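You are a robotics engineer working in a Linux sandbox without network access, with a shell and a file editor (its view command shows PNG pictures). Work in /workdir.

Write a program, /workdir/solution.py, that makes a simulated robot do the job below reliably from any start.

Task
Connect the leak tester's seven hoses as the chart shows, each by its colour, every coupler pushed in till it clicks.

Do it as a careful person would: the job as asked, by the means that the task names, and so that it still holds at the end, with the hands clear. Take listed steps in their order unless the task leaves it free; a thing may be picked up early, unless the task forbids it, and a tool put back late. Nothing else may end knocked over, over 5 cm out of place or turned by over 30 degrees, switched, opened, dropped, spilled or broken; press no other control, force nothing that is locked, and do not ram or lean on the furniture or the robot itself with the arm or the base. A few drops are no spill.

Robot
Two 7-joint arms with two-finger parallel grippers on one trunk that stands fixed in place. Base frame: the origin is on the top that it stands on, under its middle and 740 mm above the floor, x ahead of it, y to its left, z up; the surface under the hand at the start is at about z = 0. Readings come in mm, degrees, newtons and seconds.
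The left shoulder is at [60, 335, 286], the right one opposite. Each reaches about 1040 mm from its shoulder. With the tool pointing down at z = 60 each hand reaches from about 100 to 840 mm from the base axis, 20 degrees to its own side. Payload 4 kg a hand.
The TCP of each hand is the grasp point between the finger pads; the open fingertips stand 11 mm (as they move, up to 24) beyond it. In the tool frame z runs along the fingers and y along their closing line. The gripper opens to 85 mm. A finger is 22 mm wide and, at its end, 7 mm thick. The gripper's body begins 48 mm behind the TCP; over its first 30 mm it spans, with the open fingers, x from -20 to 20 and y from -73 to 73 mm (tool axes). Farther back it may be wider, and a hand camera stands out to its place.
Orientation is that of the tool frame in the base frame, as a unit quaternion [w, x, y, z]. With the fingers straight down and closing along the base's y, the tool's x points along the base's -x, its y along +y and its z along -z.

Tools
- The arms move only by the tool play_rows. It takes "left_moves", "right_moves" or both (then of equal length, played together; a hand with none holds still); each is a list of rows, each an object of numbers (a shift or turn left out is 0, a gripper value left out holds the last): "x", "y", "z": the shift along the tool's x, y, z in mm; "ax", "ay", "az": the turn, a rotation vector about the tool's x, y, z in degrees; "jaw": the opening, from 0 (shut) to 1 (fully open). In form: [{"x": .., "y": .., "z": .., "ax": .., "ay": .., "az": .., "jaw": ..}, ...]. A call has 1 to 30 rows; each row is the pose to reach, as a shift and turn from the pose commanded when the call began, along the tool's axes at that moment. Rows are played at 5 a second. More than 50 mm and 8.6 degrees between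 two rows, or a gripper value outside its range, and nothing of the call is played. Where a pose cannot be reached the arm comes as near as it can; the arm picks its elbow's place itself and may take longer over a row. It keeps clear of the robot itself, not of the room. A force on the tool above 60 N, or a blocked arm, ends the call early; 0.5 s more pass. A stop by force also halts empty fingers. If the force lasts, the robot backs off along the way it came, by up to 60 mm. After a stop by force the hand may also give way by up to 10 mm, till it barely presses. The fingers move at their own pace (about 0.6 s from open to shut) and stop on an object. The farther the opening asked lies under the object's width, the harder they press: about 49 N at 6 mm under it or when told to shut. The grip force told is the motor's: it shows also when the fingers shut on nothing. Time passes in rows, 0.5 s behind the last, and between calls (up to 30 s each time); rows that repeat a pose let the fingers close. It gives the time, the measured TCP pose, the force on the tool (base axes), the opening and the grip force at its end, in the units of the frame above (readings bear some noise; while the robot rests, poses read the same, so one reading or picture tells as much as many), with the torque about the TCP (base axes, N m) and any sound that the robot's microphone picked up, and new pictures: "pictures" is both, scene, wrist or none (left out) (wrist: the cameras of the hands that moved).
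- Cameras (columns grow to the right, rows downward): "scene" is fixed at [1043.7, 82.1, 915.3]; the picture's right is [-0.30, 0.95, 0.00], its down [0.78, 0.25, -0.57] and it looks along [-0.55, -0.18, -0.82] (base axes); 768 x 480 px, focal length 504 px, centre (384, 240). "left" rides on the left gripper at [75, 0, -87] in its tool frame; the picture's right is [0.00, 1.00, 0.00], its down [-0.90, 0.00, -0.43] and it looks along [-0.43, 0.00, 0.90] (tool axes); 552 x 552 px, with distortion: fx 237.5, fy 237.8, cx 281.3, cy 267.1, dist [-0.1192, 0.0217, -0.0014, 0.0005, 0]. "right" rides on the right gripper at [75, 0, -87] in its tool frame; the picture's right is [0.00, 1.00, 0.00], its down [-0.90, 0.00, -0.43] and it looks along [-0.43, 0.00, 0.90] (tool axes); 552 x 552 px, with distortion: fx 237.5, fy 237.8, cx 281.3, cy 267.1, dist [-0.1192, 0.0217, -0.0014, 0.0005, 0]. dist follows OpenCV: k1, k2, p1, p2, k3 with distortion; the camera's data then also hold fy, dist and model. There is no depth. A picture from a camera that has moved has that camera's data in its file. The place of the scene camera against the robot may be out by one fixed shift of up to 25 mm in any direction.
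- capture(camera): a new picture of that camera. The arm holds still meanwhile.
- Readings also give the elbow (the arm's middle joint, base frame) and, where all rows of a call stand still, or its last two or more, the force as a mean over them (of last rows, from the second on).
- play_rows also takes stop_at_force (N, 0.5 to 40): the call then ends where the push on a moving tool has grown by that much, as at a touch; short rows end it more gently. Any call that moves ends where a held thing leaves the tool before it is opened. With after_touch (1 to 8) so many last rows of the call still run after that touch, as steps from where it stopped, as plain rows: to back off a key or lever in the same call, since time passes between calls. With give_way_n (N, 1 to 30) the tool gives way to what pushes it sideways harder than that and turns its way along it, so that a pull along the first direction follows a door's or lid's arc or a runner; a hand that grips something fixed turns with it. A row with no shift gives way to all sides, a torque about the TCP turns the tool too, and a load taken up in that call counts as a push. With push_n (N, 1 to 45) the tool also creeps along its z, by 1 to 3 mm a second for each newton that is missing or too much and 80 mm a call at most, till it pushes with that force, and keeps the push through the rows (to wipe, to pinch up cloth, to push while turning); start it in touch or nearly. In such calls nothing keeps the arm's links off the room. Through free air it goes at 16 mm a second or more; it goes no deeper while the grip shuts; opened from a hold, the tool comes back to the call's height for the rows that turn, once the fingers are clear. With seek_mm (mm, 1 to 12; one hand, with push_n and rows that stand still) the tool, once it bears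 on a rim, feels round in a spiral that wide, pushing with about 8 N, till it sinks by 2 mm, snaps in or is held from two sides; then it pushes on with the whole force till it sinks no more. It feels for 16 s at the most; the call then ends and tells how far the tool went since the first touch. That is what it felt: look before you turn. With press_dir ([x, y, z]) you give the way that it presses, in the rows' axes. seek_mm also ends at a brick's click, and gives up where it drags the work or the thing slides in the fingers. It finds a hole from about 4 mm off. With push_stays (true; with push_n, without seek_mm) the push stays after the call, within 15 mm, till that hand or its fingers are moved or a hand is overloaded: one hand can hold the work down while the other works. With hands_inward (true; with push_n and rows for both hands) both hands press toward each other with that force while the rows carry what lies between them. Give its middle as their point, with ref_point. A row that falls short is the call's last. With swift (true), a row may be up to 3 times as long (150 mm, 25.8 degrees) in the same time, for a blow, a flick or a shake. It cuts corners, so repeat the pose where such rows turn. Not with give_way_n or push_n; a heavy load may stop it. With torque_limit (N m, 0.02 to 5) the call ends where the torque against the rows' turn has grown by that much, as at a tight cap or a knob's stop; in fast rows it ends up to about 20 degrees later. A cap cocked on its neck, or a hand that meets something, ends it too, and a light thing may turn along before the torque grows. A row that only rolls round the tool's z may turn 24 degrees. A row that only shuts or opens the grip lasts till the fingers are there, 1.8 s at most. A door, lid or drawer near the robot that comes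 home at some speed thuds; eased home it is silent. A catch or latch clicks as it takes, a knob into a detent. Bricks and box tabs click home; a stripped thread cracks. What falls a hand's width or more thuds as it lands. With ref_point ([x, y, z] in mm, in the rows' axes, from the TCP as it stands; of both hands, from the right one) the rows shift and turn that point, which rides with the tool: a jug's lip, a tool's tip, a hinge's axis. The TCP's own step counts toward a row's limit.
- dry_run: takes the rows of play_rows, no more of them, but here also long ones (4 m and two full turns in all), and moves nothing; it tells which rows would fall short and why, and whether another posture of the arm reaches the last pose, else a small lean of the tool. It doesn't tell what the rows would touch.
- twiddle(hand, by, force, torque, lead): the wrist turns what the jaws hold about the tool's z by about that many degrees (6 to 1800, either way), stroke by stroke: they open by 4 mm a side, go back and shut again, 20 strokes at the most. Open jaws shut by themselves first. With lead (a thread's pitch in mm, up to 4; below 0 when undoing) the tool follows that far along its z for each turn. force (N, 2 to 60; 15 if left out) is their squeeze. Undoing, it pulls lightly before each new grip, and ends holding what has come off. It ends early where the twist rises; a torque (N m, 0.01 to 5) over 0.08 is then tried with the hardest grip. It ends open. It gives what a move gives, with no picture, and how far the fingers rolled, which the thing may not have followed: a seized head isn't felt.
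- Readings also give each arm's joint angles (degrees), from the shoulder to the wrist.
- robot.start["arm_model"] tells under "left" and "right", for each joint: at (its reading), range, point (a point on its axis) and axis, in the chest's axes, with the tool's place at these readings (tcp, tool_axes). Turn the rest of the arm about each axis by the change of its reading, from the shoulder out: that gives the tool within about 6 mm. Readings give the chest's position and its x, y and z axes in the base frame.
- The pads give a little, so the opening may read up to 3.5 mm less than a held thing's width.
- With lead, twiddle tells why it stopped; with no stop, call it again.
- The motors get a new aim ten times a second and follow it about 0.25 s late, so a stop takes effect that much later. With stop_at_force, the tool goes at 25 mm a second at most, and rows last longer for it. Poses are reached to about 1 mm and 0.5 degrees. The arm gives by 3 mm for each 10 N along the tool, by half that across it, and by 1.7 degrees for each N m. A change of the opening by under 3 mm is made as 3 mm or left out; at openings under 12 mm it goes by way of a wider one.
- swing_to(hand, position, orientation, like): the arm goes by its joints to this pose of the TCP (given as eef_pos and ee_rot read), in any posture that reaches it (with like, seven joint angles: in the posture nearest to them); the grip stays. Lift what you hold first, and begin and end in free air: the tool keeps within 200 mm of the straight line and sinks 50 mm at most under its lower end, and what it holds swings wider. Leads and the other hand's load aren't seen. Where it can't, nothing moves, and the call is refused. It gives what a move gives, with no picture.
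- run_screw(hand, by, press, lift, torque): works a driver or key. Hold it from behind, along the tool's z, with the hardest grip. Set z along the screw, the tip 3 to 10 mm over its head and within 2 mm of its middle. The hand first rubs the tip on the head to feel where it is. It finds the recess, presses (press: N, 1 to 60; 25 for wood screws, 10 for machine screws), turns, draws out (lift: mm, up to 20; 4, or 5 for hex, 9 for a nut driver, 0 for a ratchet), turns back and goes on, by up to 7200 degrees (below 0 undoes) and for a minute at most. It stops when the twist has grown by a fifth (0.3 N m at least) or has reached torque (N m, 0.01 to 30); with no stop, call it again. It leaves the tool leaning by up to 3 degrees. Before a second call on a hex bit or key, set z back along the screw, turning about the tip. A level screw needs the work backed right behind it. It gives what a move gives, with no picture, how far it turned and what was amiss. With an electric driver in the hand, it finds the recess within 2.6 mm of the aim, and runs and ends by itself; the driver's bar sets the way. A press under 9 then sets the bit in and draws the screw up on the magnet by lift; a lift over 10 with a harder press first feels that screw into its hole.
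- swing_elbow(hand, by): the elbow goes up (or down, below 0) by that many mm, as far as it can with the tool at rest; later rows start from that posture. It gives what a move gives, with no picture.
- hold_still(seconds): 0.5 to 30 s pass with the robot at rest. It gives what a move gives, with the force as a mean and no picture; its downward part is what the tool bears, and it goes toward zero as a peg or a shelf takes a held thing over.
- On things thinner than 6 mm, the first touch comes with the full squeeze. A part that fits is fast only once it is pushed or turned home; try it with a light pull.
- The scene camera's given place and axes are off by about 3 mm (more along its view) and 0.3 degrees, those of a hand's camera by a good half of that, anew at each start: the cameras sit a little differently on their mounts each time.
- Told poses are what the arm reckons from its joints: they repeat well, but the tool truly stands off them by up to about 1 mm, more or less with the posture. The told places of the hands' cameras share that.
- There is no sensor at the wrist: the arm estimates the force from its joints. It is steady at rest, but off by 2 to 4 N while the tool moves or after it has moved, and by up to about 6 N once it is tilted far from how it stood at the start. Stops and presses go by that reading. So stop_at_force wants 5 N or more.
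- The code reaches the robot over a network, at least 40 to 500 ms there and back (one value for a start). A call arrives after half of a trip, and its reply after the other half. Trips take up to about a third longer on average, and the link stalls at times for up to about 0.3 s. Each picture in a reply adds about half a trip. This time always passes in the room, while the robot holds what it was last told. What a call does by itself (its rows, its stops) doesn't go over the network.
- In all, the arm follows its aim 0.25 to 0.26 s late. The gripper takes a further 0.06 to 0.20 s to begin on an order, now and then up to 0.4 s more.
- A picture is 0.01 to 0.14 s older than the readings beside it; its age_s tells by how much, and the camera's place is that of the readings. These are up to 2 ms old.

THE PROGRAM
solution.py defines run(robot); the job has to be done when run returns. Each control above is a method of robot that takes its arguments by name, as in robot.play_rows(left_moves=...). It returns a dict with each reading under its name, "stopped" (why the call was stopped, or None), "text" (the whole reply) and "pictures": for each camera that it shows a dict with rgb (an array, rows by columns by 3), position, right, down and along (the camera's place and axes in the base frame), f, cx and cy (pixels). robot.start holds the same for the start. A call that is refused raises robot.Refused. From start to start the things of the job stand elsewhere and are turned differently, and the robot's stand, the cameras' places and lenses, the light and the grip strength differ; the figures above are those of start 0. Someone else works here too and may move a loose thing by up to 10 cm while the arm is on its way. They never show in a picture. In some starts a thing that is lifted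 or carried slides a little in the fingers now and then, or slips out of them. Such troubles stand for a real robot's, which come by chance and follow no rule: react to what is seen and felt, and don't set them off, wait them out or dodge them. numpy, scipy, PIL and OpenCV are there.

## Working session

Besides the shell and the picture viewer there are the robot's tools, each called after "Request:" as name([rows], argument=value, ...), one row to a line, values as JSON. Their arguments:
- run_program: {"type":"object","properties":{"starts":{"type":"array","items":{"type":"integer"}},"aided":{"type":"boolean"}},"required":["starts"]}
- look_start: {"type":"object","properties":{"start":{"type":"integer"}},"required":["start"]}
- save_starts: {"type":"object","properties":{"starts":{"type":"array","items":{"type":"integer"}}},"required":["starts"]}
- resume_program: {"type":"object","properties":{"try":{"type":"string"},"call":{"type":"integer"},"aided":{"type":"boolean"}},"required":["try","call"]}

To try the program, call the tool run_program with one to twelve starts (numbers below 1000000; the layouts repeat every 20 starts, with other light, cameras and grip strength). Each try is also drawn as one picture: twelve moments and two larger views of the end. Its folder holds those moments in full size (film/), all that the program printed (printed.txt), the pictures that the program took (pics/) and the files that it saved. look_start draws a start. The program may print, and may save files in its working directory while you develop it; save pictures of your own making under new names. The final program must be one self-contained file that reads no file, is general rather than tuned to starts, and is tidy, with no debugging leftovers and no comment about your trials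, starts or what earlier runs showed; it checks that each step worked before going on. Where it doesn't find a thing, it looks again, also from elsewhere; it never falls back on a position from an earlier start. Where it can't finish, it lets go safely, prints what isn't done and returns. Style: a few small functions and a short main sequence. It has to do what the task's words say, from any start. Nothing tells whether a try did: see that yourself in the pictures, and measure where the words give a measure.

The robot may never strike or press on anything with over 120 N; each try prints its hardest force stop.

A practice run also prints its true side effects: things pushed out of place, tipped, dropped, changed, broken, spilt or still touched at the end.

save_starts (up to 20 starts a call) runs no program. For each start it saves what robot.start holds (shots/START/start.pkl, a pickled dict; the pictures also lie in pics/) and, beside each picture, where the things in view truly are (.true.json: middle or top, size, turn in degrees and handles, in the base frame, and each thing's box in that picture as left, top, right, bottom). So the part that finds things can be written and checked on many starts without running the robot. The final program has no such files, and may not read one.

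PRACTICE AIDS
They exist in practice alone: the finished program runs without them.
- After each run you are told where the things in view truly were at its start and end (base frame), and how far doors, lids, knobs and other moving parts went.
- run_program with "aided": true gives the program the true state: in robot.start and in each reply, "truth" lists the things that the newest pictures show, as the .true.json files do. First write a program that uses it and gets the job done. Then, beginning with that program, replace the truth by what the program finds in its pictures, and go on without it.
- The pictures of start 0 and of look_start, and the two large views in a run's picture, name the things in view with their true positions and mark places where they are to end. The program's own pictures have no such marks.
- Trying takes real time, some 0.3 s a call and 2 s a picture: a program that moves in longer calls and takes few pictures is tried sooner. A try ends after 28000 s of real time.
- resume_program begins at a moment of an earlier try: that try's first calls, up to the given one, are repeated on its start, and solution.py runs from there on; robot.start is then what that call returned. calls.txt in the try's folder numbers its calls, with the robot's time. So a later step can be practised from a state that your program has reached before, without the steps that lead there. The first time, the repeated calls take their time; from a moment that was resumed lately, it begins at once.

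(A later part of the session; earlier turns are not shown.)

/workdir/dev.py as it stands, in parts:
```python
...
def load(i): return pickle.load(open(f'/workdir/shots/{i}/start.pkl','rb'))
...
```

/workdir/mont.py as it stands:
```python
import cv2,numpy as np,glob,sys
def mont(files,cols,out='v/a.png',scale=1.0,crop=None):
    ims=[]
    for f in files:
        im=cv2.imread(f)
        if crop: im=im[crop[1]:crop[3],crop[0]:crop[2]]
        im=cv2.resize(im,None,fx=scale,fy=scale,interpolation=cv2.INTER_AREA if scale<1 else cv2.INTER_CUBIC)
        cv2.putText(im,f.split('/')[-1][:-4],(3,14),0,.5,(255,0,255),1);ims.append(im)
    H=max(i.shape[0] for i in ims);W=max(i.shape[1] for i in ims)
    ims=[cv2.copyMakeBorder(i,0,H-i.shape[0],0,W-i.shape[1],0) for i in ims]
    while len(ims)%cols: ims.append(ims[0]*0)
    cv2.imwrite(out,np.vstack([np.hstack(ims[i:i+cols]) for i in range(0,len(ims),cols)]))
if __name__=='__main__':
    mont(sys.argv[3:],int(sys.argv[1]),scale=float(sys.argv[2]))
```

View /workdir/start0/pics/000_scene.png

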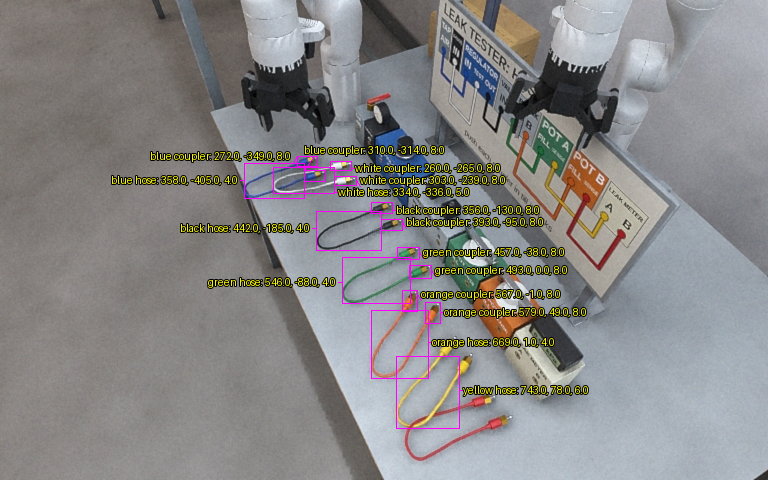

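```bash
cd /workdir && ls runs/* runs/003*/pics runs/004*/pics runs/005*/pics && cat solution.py && cat t5.py && cat shots/0/pics/*right.true.json | head -60; python -c "
from dev import *
s=load(0);print(s.keys());print(s['arm_model']['right']);print({k:(v if k!='rgb' else v.shape) for k,v in s['pictures']['right'].items()})"
```

```text
runs/002_start1:
pics

runs/003_start10:
calls.txt
film
film.png
log.pkl
pics
printed.txt
solution.py

runs/003_start10/pics:
000_left.json
000_left.png
000_right.json
000_right.png
000_scene.json
000_scene.png
002_right.json
002_right.png
002_scene.json
002_scene.png
003_right.json
003_right.png
004_right.json
004_right.png
005_right.json
005_right.png
007_right.json
007_right.png
007_scene.json
007_scene.png
008_right.json
008_right.png
008_scene.json
008_scene.png
009_right.json
009_right.png
009_scene.json
009_scene.png
010_right.json
010_right.png
011_right.json
011_right.png

runs/004_start10:
calls.txt
film
film.png
log.pkl
pics
printed.txt
solution.py

runs/004_start10/pics:
014_right.json
014_right.png
028_right.json
028_right.png
029_right.json
029_right.png
030_right.json
030_right.png
032_right.json
032_right.png
032_scene.json
032_scene.png
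034_right.json
034_right.png
034_scene.json
034_scene.png
036_right.json
036_right.png
038_right.json
038_right.png
041_right.json
041_right.png
043_right.json
043_right.png
045_right.json
045_right.png
048_right.json
048_right.png
050_right.json
050_right.png

runs/005_start10:
calls.txt
film
film.png
log.pkl
pics
printed.txt
solution.py

runs/005_start10/pics:
052_right.json
052_right.png
054_right.json
054_right.png
057_right.json
057_right.png
059_right.json
059_right.png
061_right.json
061_right.png
075_right.json
075_right.png
076_right.json
076_right.png
077_right.json
077_right.png
077_scene.json
077_scene.png
078_right.json
078_right.png
078_scene.json
078_scene.png

runs/006_start0:
calls.txt
film
film.png
pics
printed.txt
solution.py

runs/006_start10:
calls.txt
film
film.png
pics
printed.txt
solution.py

runs/006_start4:
calls.txt
film
film.png
pics
printed.txt
solution.py

runs/007_start10:
calls.txt
film
film.png
pics
printed.txt
solution.py
import numpy as np, pickle, time
from scipy.spatial.transform import Rotation as Rot
np.set_printoptions(precision=1,suppress=True,linewidth=160)
LOG=[]
def qmat(q): return Rot.from_quat([q[1],q[2],q[3],q[0]]).as_matrix()
class Hand:
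    def __init__(s,robot,name):
        s.r=robot;s.n=name;s.last=robot.start
    @property
    def p(s): return np.array(s.last[s.n+'_eef_pos'],float)
    @property
    def R(s): return qmat(s.last[s.n+'_ee_rot'])
    def rows(s,rows,**k):
        t=time.time()
        s.last=s.r.play_rows(**{s.n+'_moves':rows},**k)
        LOG.append((s.n,rows,k,s.last))

        return s.last
    def go(s,p,R,jaw=None,step=40,**k):
        p0,R0=s.p,s.R
        d=R0.T@(np.array(p)-p0);w=Rot.from_matrix(R0.T@R).as_rotvec(degrees=True)
        n=int(max(1,np.ceil(np.linalg.norm(d)/step),np.ceil(np.linalg.norm(w)/8)))
        rows=[]
        for i in range(1,n+1):
            r=dict(zip(['x','y','z','ax','ay','az'],map(float,np.r_[d,w]*i/n)))
            if jaw is not None:r['jaw']=jaw
            rows.append(r)
        return s.rows(rows,**k)
def frame(yaw,pitch=0,roll=0):
    n=np.array([np.cos(np.radians(yaw)),np.sin(np.radians(yaw)),0]);z=np.array([0,0,-1.])
    R=np.c_[n,np.cross(z,n),z]
    return R@Rot.from_euler('XY',[roll,-pitch],degrees=True).as_matrix()
def run(robot):
    a=np.array([170.5,-247.6,0]);yaw=45.02
    e=np.array([np.cos(np.radians(yaw)),np.sin(np.radians(yaw)),0]);n=np.array([e[1],-e[0],0]);Z=np.array([0,0,1.])
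    T=lambda s,d,z:a+s*e+d*n+[0,0,z]
    h=Hand(robot,'right')
    R=frame(yaw-90,10);off=R[:,2]*17
    def rep(tag):
        p=h.p+h.R@[0,0,17]-a;F=np.array(h.last['right_contact_force'])
        print(tag,'d,s,z',np.array([p@n,p@e,p[2]]),'F',np.array([F@n,F@e,F[2]]),'t',h.last['time'],[l for l in h.last['text'].split('\n') if not l.startswith(('left','right_','time','chest','right j'))])
    def swing(p,R):
        h.last=robot.swing_to(hand='right',position=list(map(float,p)),orientation=Rot.from_matrix(R).as_quat(scalar_first=True).tolist(),like=h.last['right_joint angles'])
    def push(k,m,**kw):
        d=h.R.T@-n
        h.rows([dict(x=k*d[0]*i/m,y=k*d[1]*i/m,z=k*d[2]*i/m) for i in range(1,m+1)],**kw)
    for ds,dz in [(0,0),(0,2),(0,3.5),(0,5),(0,-2),(0,-3.5),(0,-5),(2,0),(3.5,0),(5,0),(-3.5,0)]:
        swing(T(328.3+ds,43,50+dz)-off,R);rep(f'{ds},{dz} from')
        push(20,5);rep('      to')
        push(-20,2)
    swing(T(328.3,43,55)-off,R);rep('seek')
    d=(h.R.T@-n).tolist()
    h.rows([{}]*3,push_n=45,seek_mm=6,press_dir=d);rep('   ')
    for k in range(8):
        push(-10,3);rep('pull')
        if (h.p-a)@n>42:break
    for tilt in (8,-8):
        R2=frame(yaw-90,10+tilt);u=R2@R.T@-n
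        swing(T(328.3,6,50)-37*u-R2[:,2]*17,R2);rep(f'tilt {tilt}')
        push(25,5);rep('    ')
        for k in range(4):
            push(8,3);rep('    ')
            if 'snap' in h.last['text']:break
        for k in range(9):
            push(-12,3);rep('pull')
            if (h.p-a)@n>42:break
import numpy as np
from scipy.spatial.transform import Rotation as Rot
np.set_printoptions(precision=0,suppress=True,linewidth=200)
# frame: s,d,z is left-handed; use x=s, y=-d
def box(P,lo,hi):
    return np.linalg.norm(np.maximum(np.maximum(lo-P,P-hi),0),axis=-1)
CH=(np.array([50,155,0]),np.array([662,175,392]))
def clear(S,W):
    v=W-S;L=np.linalg.norm(v)
    if L>728 or L<250: return -99,0
    v/=L;f=(420.8**2-314.4**2+L*L)/(2*L);h=np.sqrt(420.8**2-f*f)
    up=np.array([0,0,1.])-v[2]*v;up/=np.linalg.norm(up);sd=np.cross(v,up)
    ph=np.radians(np.arange(-110,111,10))
    E=S+f*v+h*(np.cos(ph)[:,None]*up+np.sin(ph)[:,None]*sd)
    t=np.linspace(0,1,25)[None,:,None]
    A=S+(E[:,None]-S)*t;B=E[:,None]+(W-E[:,None])*t
    c=np.minimum(box(A,*CH).min(1)-48,box(B,*CH).min(1)-45)
    return c.max(),np.degrees(ph[c.argmax()])
def best(S,s,d,yaw,pitches,rolls):
    b=(-99,0,0,0)
    out=np.array([np.sin(np.radians(yaw)),-np.cos(np.radians(yaw)),0]);side=np.cross([0,0,1],out)
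    for p in pitches:
        for r in rolls:
            up=np.cos(np.radians(r))*np.array([0,0,1.])+np.sin(np.radians(r))*side
            ax=np.cos(np.radians(p))*up+np.sin(np.radians(p))*out
            W=np.array([s,-d,8])+11*out+326.5*ax
            c,ph=clear(S,W)
            G=np.array([s,-d,8])+np.linspace(95,320,8)[:,None]*ax
            c=min(c,box(G,np.array([-26,0,0]),np.array([738,70,100])).min()-38,box(G,np.array([-26,22,0]),np.array([738,70,150])).min()-38)
            if c>b[0]: b=(min(c,99),p,r,ph)
    return b
import sys
for name,S in [('A near',(-140,15)),('A far',(334,489)),('C right',(118,436)),('C left',(788,436))]:
    S=np.array([*S,286.])
    ss=range(500,851,50) if name[0]=='A' else range(-100,851,100)
    for pit in ([0,5,10,15],range(-60,21,10)):
        print(name,list(pit),list(ss))
        for d in (60,100,140,180,220,260):
            print(d,' '.join('%3.0f(%3d,%3d,%4d)'%best(S,s,d,0,pit,(-15,0,15)) for s in ss))
{"time_s": 0.0, "things": [{"name": "blue hose", "centre": [358.0, -405.0, 4.0], "corners": [[288.0, -367.0, 8.0], [385.0, -459.0, 3.0], [412.0, -439.0, 3.0], [326.0, -332.0, 8.0]], "top_z": 8.0, "box": [146, 67, 223, 161]}, {"name": "blue coupler", "centre": [272.0, -349.0, 8.0], "size": [16.0, 17.0, 52.0], "yaw": 42.0, "tilt": 91, "foot_top_z": [-1.0, 18.0], "box": [194, 40, 221, 72]}, {"name": "blue coupler", "centre": [310.0, -314.0, 8.0], "size": [16.0, 17.0, 52.0], "yaw": 42.0, "tilt": 91, "foot_top_z": [0.0, 17.0], "box": [219, 69, 247, 99]}, {"name": "white hose", "centre": [334.0, -336.0, 5.0], "corners": [[273.0, -285.0, 8.0], [357.0, -395.0, 6.0], [382.0, -379.0, 8.0], [315.0, -259.0, 8.0]], "top_z": 8.0, "box": [181, 54, 271, 139]}, {"name": "white coupler", "centre": [260.0, -265.0, 8.0], "size": [16.0, 17.0, 52.0],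 "yaw": 32.0, "tilt": 91, "foot_top_z": [-1.0, 18.0], "box": [250, 32, 281, 58]}, {"name": "white coupler", "centre": [303.0, -239.0, 8.0], "size": [16.0, 17.0, 52.0], "yaw": 30.0, "tilt": 91, "foot_top_z": [-1.0, 18.0], "box": [267, 67, 300, 90]}, {"name": "black hose", "centre": [442.0, -185.0, 4.0], "corners": [[372.0, -148.0, 8.0], [476.0, -238.0, 3.0], [497.0, -217.0, 3.0], [410.0, -112.0, 8.0]], "top_z": 8.0, "box": [282, 128, 364, 209]}, {"name": "black coupler", "centre": [356.0, -130.0, 8.0], "size": [16.0, 17.0, 52.0], "yaw": 43.0, "tilt": 91, "foot_top_z": [0.0, 17.0], "box": [340, 103, 369, 132]}, {"name": "black coupler", "centre": [393.0, -95.0, 8.0], "size": [16.0, 17.0, 52.0], "yaw": 43.0, "tilt": 91, "foot_top_z": [0.0, 17.0], "box": [359, 131, 389, 158]}, {"name": "green hose", "centre": [546.0, -88.0, 4.0], "corners": [[510.0, -17.0, 8.0], [474.0, -54.0, 8.0], [582.0, -139.0, 3.0], [602.0, -117.0, 3.0]], "top_z": 8.0, "box": [333, 194, 407, 263]}, {"name": "green coupler", "centre": [457.0, -38.0, 8.0], "size": [16.0, 17.0, 52.0], "yaw": 46.0, "tilt": 91, "foot_top_z": [0.0, 17.0], "box": [388, 173, 415, 199]}, {"name": "green coupler", "centre": [493.0, 0.0, 8.0], "size": [16.0, 17.0, 52.0], "yaw": 46.0, "tilt": 91, "foot_top_z": [0.0, 17.0], "box": [404, 196, 430, 219]}, {"name": "orange hose", "centre": [669.0, 1.0, 4.0], "corners": [[602.0, 44.0, 8.0], [590.0, -7.0, 8.0], [722.0, -29.0, 3.0], [725.0, 6.0, 3.0]], "top_z": 8.0, "box": [379, 258, 426, 311]}, {"name": "orange coupler", "centre": [567.0, -1.0, 8.0], "size": [16.0, 17.0, 52.0], "yaw": 76.0, "tilt": 91, "foot_top_z": [0.0, 17.0], "box": [400, 233, 415, 259]}, {"name": "orange coupler", "centre": [579.0, 49.0, 8.0], "size": [16.0, 17.0, 52.0], "yaw": 76.0, "tilt": 91, "foot_top_z": [0.0, 17.0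], "box": [423, 240, 439, 265]}, {"name": "yellow hose", "centre": [743.0, 78.0, 6.0], "corners": [[686.0, 126.0, 10.0], [661.0, 86.0, 8.0], [787.0, 39.0, 3.0], [799.0, 76.0, 6.0]], "top_z": 10.0, "box": [406, 289, 450, 338]}]}dict_keys(['stopped', 'text', 'time', 'left_eef_pos', 'left_ee_rot', 'left_contact_force', 'left_wrist_torque', 'left_opening', 'left_finger_force', 'left_joint angles', 'left_elbow', 'right_eef_pos', 'right_ee_rot', 'right_contact_force', 'right_wrist_torque', 'right_opening', 'right_finger_force', 'right_joint angles', 'right_elbow', 'chest position', 'chest axes', 'pictures', 'arm_model'])
{'at': [-27.31, 29.82, -65.24, 80.05, 26.89, 86.83, 143.64], 'range': [[-175.0, 175.0], [-126.0, 126.0], [-175.0, 175.0], [2.0, 145.0], [-175.0, 175.0], [-117.0, 117.0], [-175.0, 175.0]], 'point': [[60.0, -330.0, -128.3], [57.5, -334.8, 0.0], [147.6, -388.4, 182.6], [237.3, -431.8, 368.0], [401.8, -303.9, 359.3], [486.9, -241.2, 353.5], [486.8, -241.0, 186.0]], 'axis': [[0.0, 0.0, 1.0], [0.4589, 0.8885, 0.0], [-0.4419, 0.2282, -0.8676], [-0.5078, 0.7336, 0.4516], [-0.8047, -0.5911, 0.0553], [-0.592, 0.806, 0.0001], [0.0, -0.0001, 1.0]], 'slides': [False, False, False, False, False, False, False], 'tcp': [486.8, -241.0, 44.0], 'tool_axes': [[-1.0, 0.0011, 0.0], [0.0011, 1.0, 0.0001], [0.0, 0.0001, -1.0]]}
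{'position': array([ 410.8, -242.5,  416.3]), 'right': array([0., 1., 0.]), 'down': array([ 0.9, -0. ,  0.4]), 'along': array([ 0.4, -0. , -0.9]), 'f': 237.5, 'cx': 281.3, 'cy': 267.1, 'fy': 237.8, 'dist': array([-0.1,  0. , -0. ,  0. ,  0. ]), 'model': 'radial', 'age_s': 0.024, 'rgb': (552, 552, 3)}
```

```bash
cd /workdir && python mont.py 3 1.0 runs/003_start10/pics/003_right.png runs/003_start10/pics/005_right.png runs/003_start10/pics/008_right.png runs/004_start10/pics/014_right.png runs/004_start10/pics/028_right.png runs/004_start10/pics/032_right.png; cat runs/004_start10/solution.py | sed -n 30,200p
```

```text
    n=np.array([np.cos(np.radians(yaw)),np.sin(np.radians(yaw)),0]);z=np.array([0,0,-1.])
    R=np.c_[n,np.cross(z,n),z]
    return R@Rot.from_euler('XY',[roll,-pitch],degrees=True).as_matrix()

def run(robot):
    a=np.array([170.5,-247.6,0]);yaw=45.02
    e=np.array([np.cos(np.radians(yaw)),np.sin(np.radians(yaw)),0]);n=np.array([e[1],-e[0],0]);Z=np.array([0,0,1.])
    T=lambda s,d,z:a+s*e+d*n+[0,0,z]
    h=Hand(robot,'right')
    R=frame(yaw-90)
    for jaw in (0.19,0.35):
        h.go(T(330,200,40),R,jaw=jaw)
        h.rows([{},{},{}])
        h.rows([{'z':1.*i} for i in range(1,25)],stop_at_force=6)
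        h.rows([{},{},{}])
        h.go(h.p+20*Z,R)
    u=np.array([np.cos(np.radians(121)),np.sin(np.radians(121)),0])
    g=np.array([473,-52,8.])-11*u
    pitch=10
    Rg=frame(121+180,pitch)
    off=Rg[:,2]*17
    h.go(g-off+50*Z,Rg,jaw=.36,pictures='wrist')
    h.go(g-off+1*Z,Rg,step=15,pictures='wrist')
    h.rows([{'jaw':0}],pictures='wrist')
    h.go(g-off+42*Z,Rg,step=15,pictures='both')
    Ri=frame(yaw-90,pitch);off=Ri[:,2]*17
    h.go(T(330,25+12+10,50)-off,Ri,step=15)
    h.rows([{},{},{}],pictures='both')
    d=Ri.T@-n
    for k in range(14):
        h.rows([dict(x=2*d[0],y=2*d[1],z=2*d[2])]*3,pictures='wrist' if k%2 else 'none')
    print(h.last['text'])
    pickle.dump(LOG,open('log.pkl','wb'))
```

View /workdir/v/a.png

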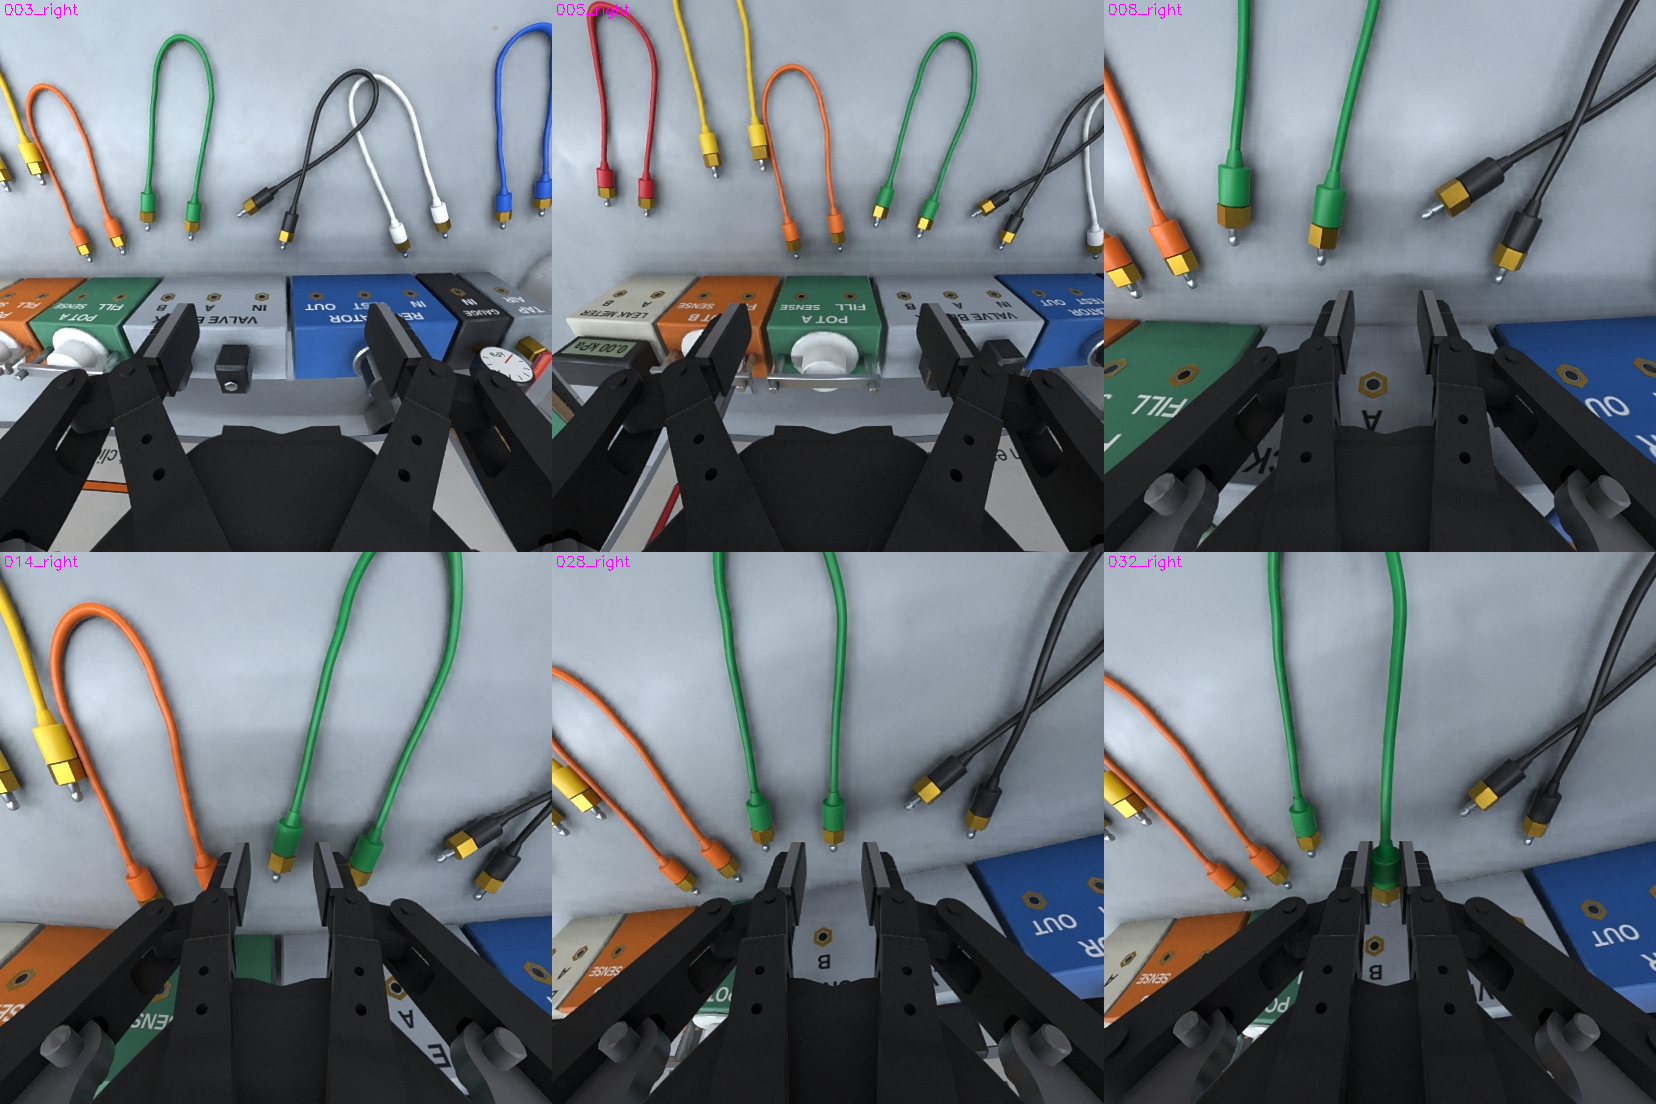

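```bash
mkdir -p /workdir/src && cd /workdir && cat > src/a_base.py <<'EOF'
"""Connects the leak tester's seven hoses.

Lengths are in mm, angles in degrees, poses are 4 x 4 matrices in the base frame.
Bench frame: origin on the table under the first port, x out of the tester's face, y along the ports, z up.
Coupler frame: origin on its axis where the sleeve is gripped, x toward the hose.
"""
import cv2
import numpy as np
from numpy.linalg import inv, norm
from scipy.spatial.transform import Rotation

X, Y, Z = np.eye(3)

# The tester, in the bench frame.
PORTS = np.array([(0, y, 50) for y in (0, 58, 116, 168, 220, 278, 330, 382, 440, 492, 550, 602, 660, 712)], float)
MODULES = {"blue": (90, 246), "green": (414, 518), "orange": (524, 628)}
FIXTURES = np.array([[(-70, -26, 0), (0, 738, 100)],        # body
                     [(-70, -26, 0), (-22, 738, 138)],      # fittings on top
                     [(-48, 35, 0), (-27, 81, 153)],        # gauge
                     [(-175, 50, 0), (-155, 662, 392)]])    # chart


class Setback(Exception):
    """A step did not work; the job goes on from a new look."""


# ---------------------------------------------------------------- geometry

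def unit(v):
    return v / norm(v, axis=-1, keepdims=True)


def grid(*axes):
    """All combinations of the given values, one per row."""
    return np.stack(np.meshgrid(*axes, indexing="ij"), -1).reshape(-1, len(axes)).astype(float)


def pose(position=(0, 0, 0), rotation=np.eye(3)):
    position = np.asarray(position, float)
    result = np.tile(np.eye(4), np.broadcast_shapes(position.shape[:-1], rotation.shape[:-2]) + (1, 1))
    result[..., :3, :3], result[..., :3, 3] = rotation, position
    return result


def shift(axis, length):
    return pose(np.multiply.outer(length, axis))


def turn(axis, angle):
    cross = np.cross(np.eye(3), axis)
    angle = np.radians(angle)[..., None, None]
    return pose(rotation=np.eye(3) + np.sin(angle) * cross + (1 - np.cos(angle)) * cross @ cross)


def apply(frame, points):
    return points @ frame[..., :3, :3].swapaxes(-1, -2) + frame[..., None, :3, 3]


def leaning(twist, roll, pitch):
    """The tool pointing down in a frame, its camera on the +x side, then leant over and twisted."""
    return turn(Z, twist) @ turn(X, roll) @ turn(Y, pitch) @ turn(X, 180)

EOF
cat > src/c_arm.py <<'EOF'

# ---------------------------------------------------------------- moving

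UPPER_ARM, FOREARM, HAND = 420.8, 314.4, 309.5
SWIVELS = np.arange(-60, 61, 12)
HAND_BALLS = np.array([(0, 0, -100, 42), (0, 0, -150, 42), (0, 0, -200, 44), (0, 0, -255, 46), (80, 0, -97, 32),
                       (55, 0, -155, 32), (-36, 0, -92, 19), (-36, 0, -110, 19), (0, 48, -58, 22),
                       (0, -48, -58, 22), (0, 30, -25, 18), (0, -30, -25, 18)], float)


class Arm:
    """One arm: its kinematics, the room around it and its moves."""

    def __init__(self, cell, name):
        self.cell, self.name = cell, name
        model = cell.reading["arm_model"][name]
        chest = pose(cell.reading["chest position"], np.array(cell.reading["chest axes"]).T)
        self.zero, self.limits = np.array(model["at"]), np.array(model["range"])
        self.points = apply(chest, np.array(model["point"]))
        self.axes = unit(np.array(model["axis"]) @ chest[:3, :3].T)
        self.tool = chest @ pose(model["tcp"], np.array(model["tool_axes"]).T)
        self.shoulder = np.r_[self.points[0, :2], self.points[1, 2]]
        self.aim = self.pose()

    def read(self, key):
        return np.array(self.cell.reading[f"{self.name}_{key}"], float)

    def pose(self):
        return pose(self.read("eef_pos"), Rotation.from_quat(np.roll(self.read("ee_rot"), -1)).as_matrix())

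    def forward(self, joints):
        """Joint points, joint axes and tool pose for each row of joint angles."""
        moved, points, axes = np.eye(4)[None].repeat(len(joints), 0), [], []
        for point, axis, angle in zip(self.points, self.axes, (joints - self.zero).T):
            points.append(moved[:, :3, :3] @ point + moved[:, :3, 3])
            axes.append(moved[:, :3, :3] @ axis)
            moved = moved @ pose(point) @ turn(axis, angle) @ pose(-point)
        return np.stack(points, 1), np.stack(axes, 1), moved @ self.tool

    def inverse(self, tools, swivels):
        """Joint angles for tool poses with the elbow swung so far from upright, and whether they reach them."""
        line = tools[:, :3, 3] - HAND * tools[:, :3, 2] - self.shoulder
        span = norm(line, axis=1, keepdims=True)
        length, line, swivels = span.clip(200, 730), line / span, np.radians(swivels)[:, None]
        along, up = (UPPER_ARM ** 2 - FOREARM ** 2 + length ** 2) / (2 * length), unit(Z - line[:, 2:] * line)
        side = np.cos(swivels) * up + np.sin(swivels) * np.cross(line, up)
        elbow = along * line + np.sqrt(UPPER_ARM ** 2 - along ** 2) * side
        frame, joints, sense = np.eye(4), [], -np.sign(self.axes[0, 2])
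        for link in (elbow, length * line - elbow, tools[:, :3, 2]):
            x, y, z = (link[:, None] @ frame[..., :3, :3])[:, 0].T
            spin, bend = np.degrees([np.arctan2(y, x), np.arctan2(np.hypot(x, y), z)])
            frame = frame @ turn(Z, spin) @ turn(Y, bend)
            joints += [sense * spin, bend]
        x, y, _ = (tools[:, None, :3, 0] @ frame[:, :3, :3])[:, 0].T
        joints = np.c_[-joints[0], np.stack(joints[1:], 1), sense * np.degrees(np.arctan2(-y, -x))]
        for _ in range(2):
            points, axes, got = self.forward(joints)
            slope = np.concatenate([np.cross(axes, got[:, None, :3, 3] - points) / HAND, axes], 2)
            error = np.c_[(tools - got)[:, :3, 3] / HAND, np.cross(got[:, :3, :3], tools[:, :3, :3], axis=1).sum(2) / 2]
            step = np.linalg.solve(slope.swapaxes(1, 2) @ slope + 1e-3 * np.eye(6), error[..., None])
            joints = joints + np.degrees(slope @ step)[..., 0]
        within = ((joints > self.limits[:, 0] + 2) & (joints < self.limits[:, 1] - 2)).all(1)
        return joints, within & (span == length)[:, 0]

    def balls(self, joints):
        """Balls that enclose the arm and its hand, for each row of joint angles, and the tool poses."""
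        points, axes, tools = self.forward(joints)
        links = [(points[:, k] + t * (points[:, k + 2] - points[:, k]), radius)
                 for k, radius in ((1, 54), (3, 50)) for t in np.linspace(.25, 1, 6)]
        hinges = [(points[:, k] + side * axes[:, k], 52) for k in (3, 5) for side in (-22, 22)]
        centres, radii = zip(*links, *hinges)
        centres = np.concatenate([np.stack(centres, 1), apply(tools, HAND_BALLS[:, :3])], 1)
        return centres, np.r_[radii, HAND_BALLS[:, 3]], tools

    def room(self, joints, floor=None):
        """The least gap to the tester, the table and the robot; with a floor, also the fingertips' gap to it."""
        centres, radii, tools = self.balls(joints)
        local = apply(inv(self.cell.bench), centres)
        gaps = [norm(np.maximum(0, np.maximum(low - local, local - high)), axis=-1) for low, high in FIXTURES]
        gaps += [local[..., 2], norm(centres[..., :2], axis=-1) - 45]
        for arm in self.cell.arms:
            column = np.c_[np.tile(arm.shoulder[:2], (centres[..., 0].size, 1)), centres[..., 2].clip(0, 290).ravel()]
            gap = norm(centres - column.reshape(centres.shape), axis=-1) - 65
            gap[:, :6] += 500 * (arm is self)
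            gaps.append(gap)
        gap = (np.min(gaps, 0) - radii).min(1)
        if floor is not None:
            tips = apply(inv(self.cell.bench) @ tools, np.array([[0, 0, 15.]]))
            near = [norm(np.maximum(0, np.maximum(low - tips, tips - high)), axis=-1) - 25 for low, high in FIXTURES]
            gap = np.minimum(gap, np.min(near + [tips[..., 2] - floor], 0)[:, 0])
            others, sizes, _ = self.other.balls(self.other.read("joint angles")[None])
            apart = norm(centres[:, :, None] - others[0, ::2], axis=-1) - radii[:, None] - sizes[::2]
            gap = np.minimum(gap, apart.min((1, 2)) - 40)
        return gap

    @property
    def other(self):
        return next(arm for arm in self.cell.arms if arm is not self)

    def posture(self, tools):
        """For each sequence of tool poses: the cost of the best posture that serves it, and its first joint angles."""
        shape = (len(tools), len(SWIVELS), tools.shape[1])
        swivels = np.broadcast_to(SWIVELS[:, None], shape).ravel()
        joints, reached = self.inverse(np.broadcast_to(tools[:, None], shape + (4, 4)).reshape(-1, 4, 4), swivels)
        gap = np.full(len(joints), -1.)
        gap[reached] = self.room(joints[reached])
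        cost = np.where(gap > 0, 6 * np.exp(-gap / 8), np.inf) + (swivels / 45) ** 2
        cost += np.exp((12 - joints[:, [3, 5]]).clip(max=30) / 6).sum(1) + (np.abs(joints[:, [4, 6]]) / 140).sum(1) ** 2
        cost = cost.reshape(shape).max(2)
        return cost.min(1), joints.reshape(shape + (7,))[np.arange(len(tools)), cost.argmin(1), 0]

    def route(self, goal, floor):
        """Joint-space corners of a clear way from the present posture to the goal."""
        start, random = self.read("joint angles"), np.random.default_rng(0)
        needed = min(12, self.room(np.array([start, goal]), floor).min() - 3)
        if self.room(np.linspace(start, goal, 40), floor).min() > needed:
            return np.array([start, goal])
        best, spread = np.linspace(start, goal, 4), np.array([0, 1, 1, 0])[:, None] * (10 + np.abs(goal - start) / 6)
        for attempt in range(20):
            ways = (best + spread * random.normal(size=(80, 4, 7)) * random.uniform(0, 1.5, (80, 1, 1)))
            ways = np.r_[best[None], ways.clip(*self.limits.T)]
            steps = np.linspace(ways[:, :-1], ways[:, 1:], 14, axis=2)
            lack = (needed - self.room(steps.reshape(-1, 7), floor)).clip(0).reshape(len(ways), -1)
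            pick = (10 * lack.sum(1) + norm(np.diff(ways, axis=1), axis=2).sum(1)).argmin()
            best = ways[pick]
            if attempt >= 3 and not lack[pick].any():
                return best
        raise Setback(f"no clear way for the {self.name} arm")

    def swing(self, goal, tool=None, floor=70):
        """Goes through free air to these joint angles, or to a tool pose close to them."""
        corners = self.route(goal, floor)
        stops = [stop for a, b in zip(corners, corners[1:])
                 for stop in np.linspace(a, b, 2 + int(np.abs(b - a)[:6].max() / 35))[1:]]
        aims = self.forward(np.array(stops))[2]
        aims[-1] = aims[-1] if tool is None else tool
        for stop, aim in zip(stops, aims):
            orientation = np.roll(Rotation.from_matrix(aim[:3, :3]).as_quat(), 1)
            self.cell.call("swing_to", hand=self.name, position=aim[:3, 3].tolist(),
                           orientation=orientation.tolist(), like=stop.tolist())
            self.aim = aim
            if self.cell.reading["stopped"]:
                self.aim = self.pose()
                raise Setback(f"the {self.name} arm was stopped: {self.cell.reading['stopped']}")

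    def go(self, *tools, floor=70):
        """Swings to the first tool pose, in a posture that also serves the others."""
        cost, joints = self.posture(np.array([tools]))
        if np.isinf(cost[0]):
            raise Setback(f"out of the {self.name} arm's reach")
        self.swing(joints[0], tools[0], floor)

    def slide(self, tool, step=30, jaw=None, **options):
        """Moves in a straight line; tells whether it got there without a stop."""
        change = inv(self.aim) @ tool
        change = np.r_[change[:3, 3], Rotation.from_matrix(change[:3, :3]).as_rotvec(degrees=True)]
        count = min(29, 1 + int(max(norm(change[:3]) / step, norm(change[3:]) / 6)))
        rows = [dict(zip(("x", "y", "z", "ax", "ay", "az"), row.tolist())) for row in np.linspace(0, change, count + 1)[1:]]
        if jaw is not None:
            rows = [dict(row, jaw=jaw / 85) for row in rows]
        stopped = self.cell.call("play_rows", **{f"{self.name}_moves": rows}, **options)["stopped"]
        self.aim = self.pose() if stopped else tool
        return not stopped

    def park(self):
        """Folds the arm up over its own shoulder."""
        joints = self.read("joint angles")
        parked = np.array([-20 * np.sign(self.shoulder[1] * self.axes[0, 2]) * -1, -5, 0, 72, 0, 100, joints[6]])
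        if np.abs(parked - joints).max() > 8:
            self.swing(parked)


class Cell:
    """The robot, its latest reading and where the bench stands."""

    def __init__(self, robot):
        self.robot, self.reading, self.bench = robot, robot.start, np.eye(4)
        self.arms = [Arm(self, name) for name in ("left", "right")]

    def call(self, control, **arguments):
        try:
            self.reading = {**self.reading, **getattr(self.robot, control)(**arguments)}
        except self.robot.Refused as refusal:
            raise Setback(str(refusal)) from None
        return self.reading
EOF
cat > p1.py <<'EOF'
import pickle,time,types
exec(open('src/a_base.py').read()+open('src/c_arm.py').read())
from dev import load
L=pickle.load(open('layouts.pkl','rb'))
def mk(i):
    c=Cell(types.SimpleNamespace(start=load(i)));x,y,yaw=L[i]
    c.bench=pose((x,y,0))@turn(Z,yaw-90)@shift(Y,-356);return c
if __name__=='__main__':
  for i in (0,3,11):
    c=mk(i)
    for a in c.arms:
        q=a.read('joint angles');print(i,a.name,a.axes[0],q,a.room(q[None]),a.room(q[None],70),apply(inv(c.bench),a.shoulder[None]))
        for j1 in (-20,20):
            p=np.array([j1,-5,0,72,0,100,0.]);print('  park',j1,a.forward(p[None])[2][0,:3,3],a.room(p[None]))
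        rolls=np.arange(-40,41,5.)
        for pitch in (10,):
            t=time.time();out=[]
            for P in PORTS:
                T=(c.bench@pose(P)@shift(X,np.array([55,25.])))[None]@(leaning(0,rolls,pitch)@shift(Z,-18))[:,None]
                cost,q=a.posture(T);cost=cost+(rolls/25)**2;k=cost.argmin();out.append('%.1f(%d)'%(cost[k],rolls[k]))
            print('  ',pitch,*out,round(time.time()-t,1))
EOF
python p1.py
```

```text
0 left [ 0.  0. -1.] [  1.   15.4 -32.3  77.3   8.1  89.5 147.6] [13.7] [13.7] [[-486.6  330.9  285.7]]
  park -20 [363.3 438.9 526.2] [201.5]
  park 20 [362.4 218.5 526.2] [141.]
   10 1.2(-10) 1.0(0) 1.0(0) 1.0(0) 1.0(0) 1.0(0) 1.0(0) 1.0(0) 1.0(0) 1.0(0) 1.0(0) 1.0(0) 1.2(10) 1.8(20) 0.2
0 right [0. 0. 1.] [-27.3  29.8 -65.2  80.1  26.9  86.8 143.6] [201.8] [201.8] [[ -15.9 -131.8  285.7]]
  park -20 [ 363.2 -439.   526.2] [178.5]
  park 20 [ 362.3 -218.6  526.2] [184.]
   10 1.9(-20) 1.4(-10) 1.3(0) 1.3(0) 1.3(0) 1.3(0) 1.3(0) 1.3(0) 1.4(0) 1.4(0) 1.4(0) 1.5(5) 1.9(15) 2.5(25) 0.1
3 left [ 0.  0. -1.] [-37.1  22.8 -77.8  92.5  22.5  82.9 137.4] [199.2] [199.2] [[-20.2 844.2 285.8]]
  park -20 [363.3 438.9 526.2] [176.3]
  park 20 [362.4 218.4 526.2] [181.8]
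   10 2.5(-25) 1.8(-15) 1.5(-5) 1.4(0) 1.4(0) 1.4(0) 1.3(0) 1.3(0) 1.3(0) 1.3(0) 1.3(0) 1.3(0) 1.4(10) 1.9(20) 0.1
3 right [0. 0. 1.] [ -0.7  15.7 -35.1  75.    9.   92.  147. ] [21.3] [21.3] [[-486.9  377.5  285.8]]
  park -20 [ 363.4 -439.2  526.3] [200.1]
  park 20 [ 362.5 -218.6  526.3] [141.1]
   10 1.7(-20) 1.1(-5) 1.0(0) 1.0(0) 1.0(0) 1.0(0) 1.0(0) 1.0(0) 1.0(0) 1.0(0) 1.0(0) 1.0(0) 1.0(0) 1.2(10) 0.2
11 left [ 0.  0. -1.] [ 25.4  23.  -13.6  61.    5.3  96.5 142.7] [78.7] [78.7] [[-436.4  783.1  285.8]]
  park -20 [363.1 439.  526.3] [206.2]
  park 20 [362.3 218.5 526.3] [140.7]
   10 inf(-40) inf(-40) inf(-40) inf(-40) 6.9(-40) 4.6(-35) 2.2(-20) 1.3(-10) 1.1(-5) 1.0(0) 1.0(0) 1.0(0) 1.0(0) 1.0(0) 0.1
11 right [0. 0. 1.] [-46.2  32.2 -83.6  87.4  32.1  88.7 143. ] [17.] [17.] [[-435.   123.1  285.8]]
  park -20 [ 363.6 -439.   526.3] [143.3]
  park 20 [ 362.6 -218.5  526.3] [140.8]
   10 1.0(0) 1.0(0) 1.0(0) 1.0(0) 1.0(0) 1.0(0) 1.0(0) 1.0(0) 1.0(0) 1.2(5) 1.5(15) 3.3(25) inf(-40) inf(-40) 0.2
```

```bash
cd /workdir && sed -i 's/parked = np.array(\[-20 \* np.sign(self.shoulder\[1\] \* self.axes\[0, 2\]) \* -1, -5/parked = np.array([-20, -5/' src/c_arm.py && cat > src/b_see.py <<'EOF'

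# ---------------------------------------------------------------- seeing

class View:
    """A picture with its camera."""

    def __init__(self, picture):
        self.rgb = picture["rgb"].astype(np.float32)
        self.pose = pose(picture["position"], np.c_[picture["right"], picture["down"], picture["along"]])
        self.focal = np.array([picture["f"], picture.get("fy", picture["f"])])
        self.centre = np.array([picture["cx"], picture["cy"]])
        self.dist = np.array(picture.get("dist", np.zeros(5)), float)

    def pixels(self, points):
        local = apply(inv(self.pose), points)
        x, y = np.moveaxis(local[..., :2] / local[..., 2:].clip(1), -1, 0).clip(-2, 2)
        k1, k2, p1, p2, k3 = self.dist
        r2 = x * x + y * y
        gain = 1 + r2 * (k1 + r2 * (k2 + r2 * k3))
        bent = [x * gain + 2 * p1 * x * y + p2 * (r2 + 2 * x * x), y * gain + 2 * p2 * x * y + p1 * (r2 + 2 * y * y)]
        return (np.stack(bent, -1) * self.focal + self.centre).astype(np.float32)

    def sample(self, image, points):
        """The image's values at a 2-D array of points; 0 outside the picture."""
        return cv2.remap(image, self.pixels(points), None, cv2.INTER_LINEAR)


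def module_colours(view):
    """How blue, green and orange each pixel is."""
    red, green, blue = np.moveaxis(cv2.GaussianBlur(view.rgb, (0, 0), 1), 2, 0)
    excess = [10 * np.minimum(blue - red, 1.5 * (blue - green)), 16 * np.minimum(green - red, 4 * (green - blue)),
              8 * np.minimum(red - blue, 1.6 * (red - green))]
    return (np.stack(excess, -1) / (red + green + blue + 40)[..., None] - .6).clip(0, 1)


def find_bench(views, guess=None):
    """The bench frame that lays the tester's coloured modules over the pictures, and how well it does."""
    points = np.array([(x, y, z) for y in np.arange(40, 700, 18.) for x, z in ((0, 20), (0, 80), (-12, 100), (-58, 100), (25, 0))])
    inside = [(low < points[:, 1]) & (points[:, 1] < high) & (points[:, 0] <= 0) for low, high in MODULES.values()]
    weights, images = np.where(inside, 1, -.15).T, [module_colours(view) for view in views]

    def best(frames):
        scores = sum((view.sample(image, apply(frames, points)) * weights).sum((1, 2)) for view, image in zip(views, images))
        return frames[scores.argmax()], scores.max()

    middle = shift(Y, PORTS[:, 1].mean())
    if guess is None:
        places = pose(grid(range(200, 800, 25), range(-350, 350, 25), [0]))
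        guess = max((best(places @ turn(Z, yaw) @ inv(middle)) for yaw in range(-120, 121, 6)), key=lambda b: b[1])[0]
    for size in (8, 4, 2, 1):
        x, y, yaw = size * grid(*[range(-3, 4)] * 3).T
        guess, score = best(guess @ middle @ shift(X, x) @ shift(Y, y) @ turn(Z, yaw / 5) @ inv(middle))
    return guess, score
EOF
cat > src/d_job.py <<'EOF'

# ---------------------------------------------------------------- the job

def look(cell, x, y, arms=None):
    """A picture of this spot of the table, by the arm that gets there most easily."""
    twist, roll, pitch = grid((-30, 0, 30), range(-45, 46, 15), (-30, -15, 0, 15)).T
    tools = cell.bench @ pose((x, y, 0)) @ leaning(twist, roll, pitch) @ shift(Z, -180)
    plans = []
    for arm in arms or cell.arms:
        cost = arm.posture(tools[:, None])[0] + (twist / 30) ** 2 + (roll / 20) ** 2 + (pitch / 20) ** 2
        plans.append((cost.min() + (arm is not cell.busy), arm, tools[cost.argmin()]))
    _, arm, tool = min(plans, key=lambda plan: plan[0])
    cell.use(arm)
    arm.go(tool)
    return arm.picture()
EOF
python - <<'EOF'
s=open('/workdir/src/c_arm.py').read()
s=s.replace('''    def park(self):''','''    def picture(self):
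        return View(self.cell.call("capture", camera=self.name)["pictures"][self.name])

    def park(self):''')
s=s.replace('''for name in ("left", "right")]
''','''for name in ("left", "right")]
        self.busy = None

    def use(self, arm):
        """Clears the other arm out of this one's way."""
        arm.other.park()
        self.busy = arm
''')
open('/workdir/src/c_arm.py','w').write(s)
EOF
cat > src/x_survey.py <<'EOF'

import pickle,time
def run(robot):
    cell=Cell(robot)
    log=[]
    call=cell.call
    def logged(c,**k):
        r=call(c,**k);log.append((c,k,dict(r)))
        if c!='capture':
            n=k.get('hand') or [a for a in k if a.endswith('moves')][0][:-6]
            print(c,n,r['time'],np.round(r[n+'_joint angles']),k.get('like') and np.round(np.array(r[n+'_joint angles'])-k['like']),r['stopped'])
        return r
    cell.call=logged
    views=[View(p) for p in robot.start['pictures'].values()]
    cell.bench,sc=find_bench(views)
    print(sc,cell.bench)
    for y in (30,250,470,690):
        try:
            look(cell,120,y)
        except Setback as e: print('SETBACK',e)
    pickle.dump(dict(bench=cell.bench,start=robot.start,shots=[(k['camera'],r['pictures'][k['camera']],r.get('truth')) for c,k,r in log if c=='capture']),open('survey.pkl','wb'))
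EOF
cat > build.sh <<'EOF'
#!/bin/bash
cd /workdir; cat src/a_base.py src/b_see.py src/c_arm.py src/d_job.py ${1:+src/$1.py} > solution.py; python -m py_compile solution.py && wc -l solution.py
EOF
chmod +x build.sh; ./build.sh x_survey
cat > fake.py <<'EOF'
import solution as S, numpy as np, time
from dev import load
from scipy.spatial.transform import Rotation
class Fake:
    class Refused(Exception): pass
    def __init__(s,i): s.start=load(i)
    def swing_to(s,hand,position,orientation,like):
        return {hand+'_joint angles':like,hand+'_eef_pos':position,hand+'_ee_rot':orientation,'stopped':None,'time':0}
    def capture(s,camera): return {'pictures':s.start['pictures']}
import sys,os
os.chdir('/tmp')
for i in map(int,sys.argv[1:]):
    t=time.time();S.run(Fake(i));print(time.time()-t)
EOF
python fake.py 0 3 11
```

```text
345 solution.py
160.59379520695654 [[   0.7    0.7    0.   165.7]
 [  -0.7    0.7    0.  -249.3]
 [   0.     0.     1.     0. ]
 [   0.     0.     0.     1. ]]
swing_to left 0 [ -6.   9. -30.  76.   7.  85. 150.] [0. 0. 0. 0. 0. 0. 0.] None
swing_to left 0 [-10.   3.  -8.  69.   5.  98. 151.] [0. 0. 0. 0. 0. 0. 0.] None
swing_to left 0 [-20.  -5.   0.  72.   0. 100. 148.] [0. 0. 0. 0. 0. 0. 0.] None
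swing_to right 0 [ -5.  27. -35.  90.  20.  80. 115.] [0. 0. 0. 0. 0. 0. 0.] None
swing_to right 0 [18. 23. -4. 99. 14. 74. 87.] [0. 0. 0. 0. 0. 0. 0.] None
swing_to right 0 [ 41.  20.  27. 109.   7.  68.  58.] [0. 0. 0. 0. 0. 0. 0.] None
swing_to right 0 [ 64.  17.  58. 118.   1.  61.  30.] [0. 0. 0. 0. 0. 0. 0.] None
swing_to right 0 [ 87.  14.  88. 128.  -6.  55.   1.] [0. 0. 0. 0. 0. 0. 0.] None
swing_to right 0 [109.  11. 119. 137. -13.  49. -27.] [0. 0. 0. 0. 0. 0. 0.] None
swing_to right 0 [ 88.  13.  89. 129.  -9.  50. -38.] [0. 0. 0. 0. 0. 0. 0.] None
swing_to right 0 [ 67.  16.  59. 121.  -6.  51. -49.] [0. 0. 0. 0. 0. 0. 0.] None
swing_to right 0 [ 46.  19.  30. 113.  -3.  52. -59.] [0. 0. 0. 0. 0. 0. 0.] None
swing_to right 0 [ 25.  21.   0. 105.  -0.  53. -70.] [0. 0. 0. 0. 0. 0. 0.] None
swing_to right 0 [ 28.  35.   0.  81.  -0.  64. -74.] [0. 0. 0. 0. 0. 0. 0.] None
swing_to right 0 [ 32.  48.  -0.  56.   0.  76. -77.] [0. 0. 0. 0. 0. 0. 0.] None
swing_to right 0 [  6.  22.  -0.  64.   0.  88. -77.] [0. 0. 0. 0. 0. 0. 0.] None
swing_to right 0 [-20.  -5.   0.  72.   0. 100. -77.] [0. 0. 0. 0. 0. 0. 0.] None
swing_to left 0 [ 2. 25. -0. 59.  7. 87. 83.] [0. 0. 0. 0. 0. 0. 0.] None
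swing_to left 0 [24. 54. -0. 47. 15. 74. 18.] [0. 0. 0. 0. 0. 0. 0.] None
3.8086674213409424
180.46415115247947 [[   0.7   -0.7    0.   672.9]
 [   0.7    0.7    0.  -251.8]
 [   0.     0.     1.     0. ]
 [   0.     0.     0.     1. ]]
swing_to left 0 [-31.  14. -52.  86.  15.  89. 137.] [0. 0. 0. 0. 0. 0. 0.] None
swing_to left 0 [-26.   4. -26.  79.   8.  94. 137.] [0. 0. 0. 0. 0. 0. 0.] None
swing_to left 0 [-20.  -5.   0.  72.   0. 100. 137.] [0. 0. 0. 0. 0. 0. 0.] None
swing_to right 0 [ 12.  35. -18.  61.  12.  83.  82.] [0. 0. 0. 0. 0. 0. 0.] None
swing_to right 0 [25. 54. -0. 48. 15. 74. 17.] [0. 0. 0. 0. 0. 0. 0.] None
swing_to right 0 [33. 49.  0. 55.  0. 76. 12.] [0. 0. 0. 0. 0. 0. 0.] None
swing_to right 0 [54. 47.  0. 57.  0. 75. -8.] [0. 0. 0. 0. 0. 0. 0.] None
swing_to right 0 [ 75.  61.  13.  30. -11.  90. -24.] [0. 0. 0. 0. 0. 0. 0.] None
2.69291353225708
154.98020090349019 [[   1.     0.     0.   494.6]
 [  -0.     1.     0.  -451.6]
 [   0.     0.     1.     0. ]
 [   0.     0.     0.     1. ]]
swing_to left 0 [  3.   9.  -7.  66.   3.  98. 143.] [0. 0. 0. 0. 0. 0. 0.] None
swing_to left 0 [-20.  -5.   0.  72.   0. 100. 143.] [0. 0. 0. 0. 0. 0. 0.] None
swing_to right 0 [-34.  35. -56.  82.  21.  82.  98.] [0. 0. 0. 0. 0. 0. 0.] None
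swing_to right 0 [-22.  37. -28.  77.  11.  75.  54.] [0. 0. 0. 0. 0. 0. 0.] None
swing_to right 0 [-10.  40.   0.  72.  -0.  68.   9.] [0. 0. 0. 0. 0. 0. 0.] None
swing_to right 0 [ 13.  41.   0.  70.  -0.  69. -13.] [0. 0. 0. 0. 0. 0. 0.] None
swing_to right 0 [ 32.  55.   0.  42.   0.  83. -32.] [0. 0. 0. 0. 0. 0. 0.] None
swing_to right 0 [  6.  25.   0.  57.   0.  91. -32.] [0. 0. 0. 0. 0. 0. 0.] None
swing_to right 0 [-20.  -5.   0.  72.   0. 100. -32.] [0. 0. 0. 0. 0. 0. 0.] None
swing_to left 0 [-5. 18. -0. 72.  0. 84. 67.] [0. 0. 0. 0. 0. 0. 0.] None
swing_to left 0 [ 9. 40. -0. 71.  0. 68. -9.] [0. 0. 0. 0. 0. 0. 0.] None
2.672122001647949
```

```bash
cd /workdir && sed -i 's/\[:6\].max() \/ 35/[:6].max() \/ 60/' src/c_arm.py && ./build.sh x_survey
```

```text
345 solution.py
```

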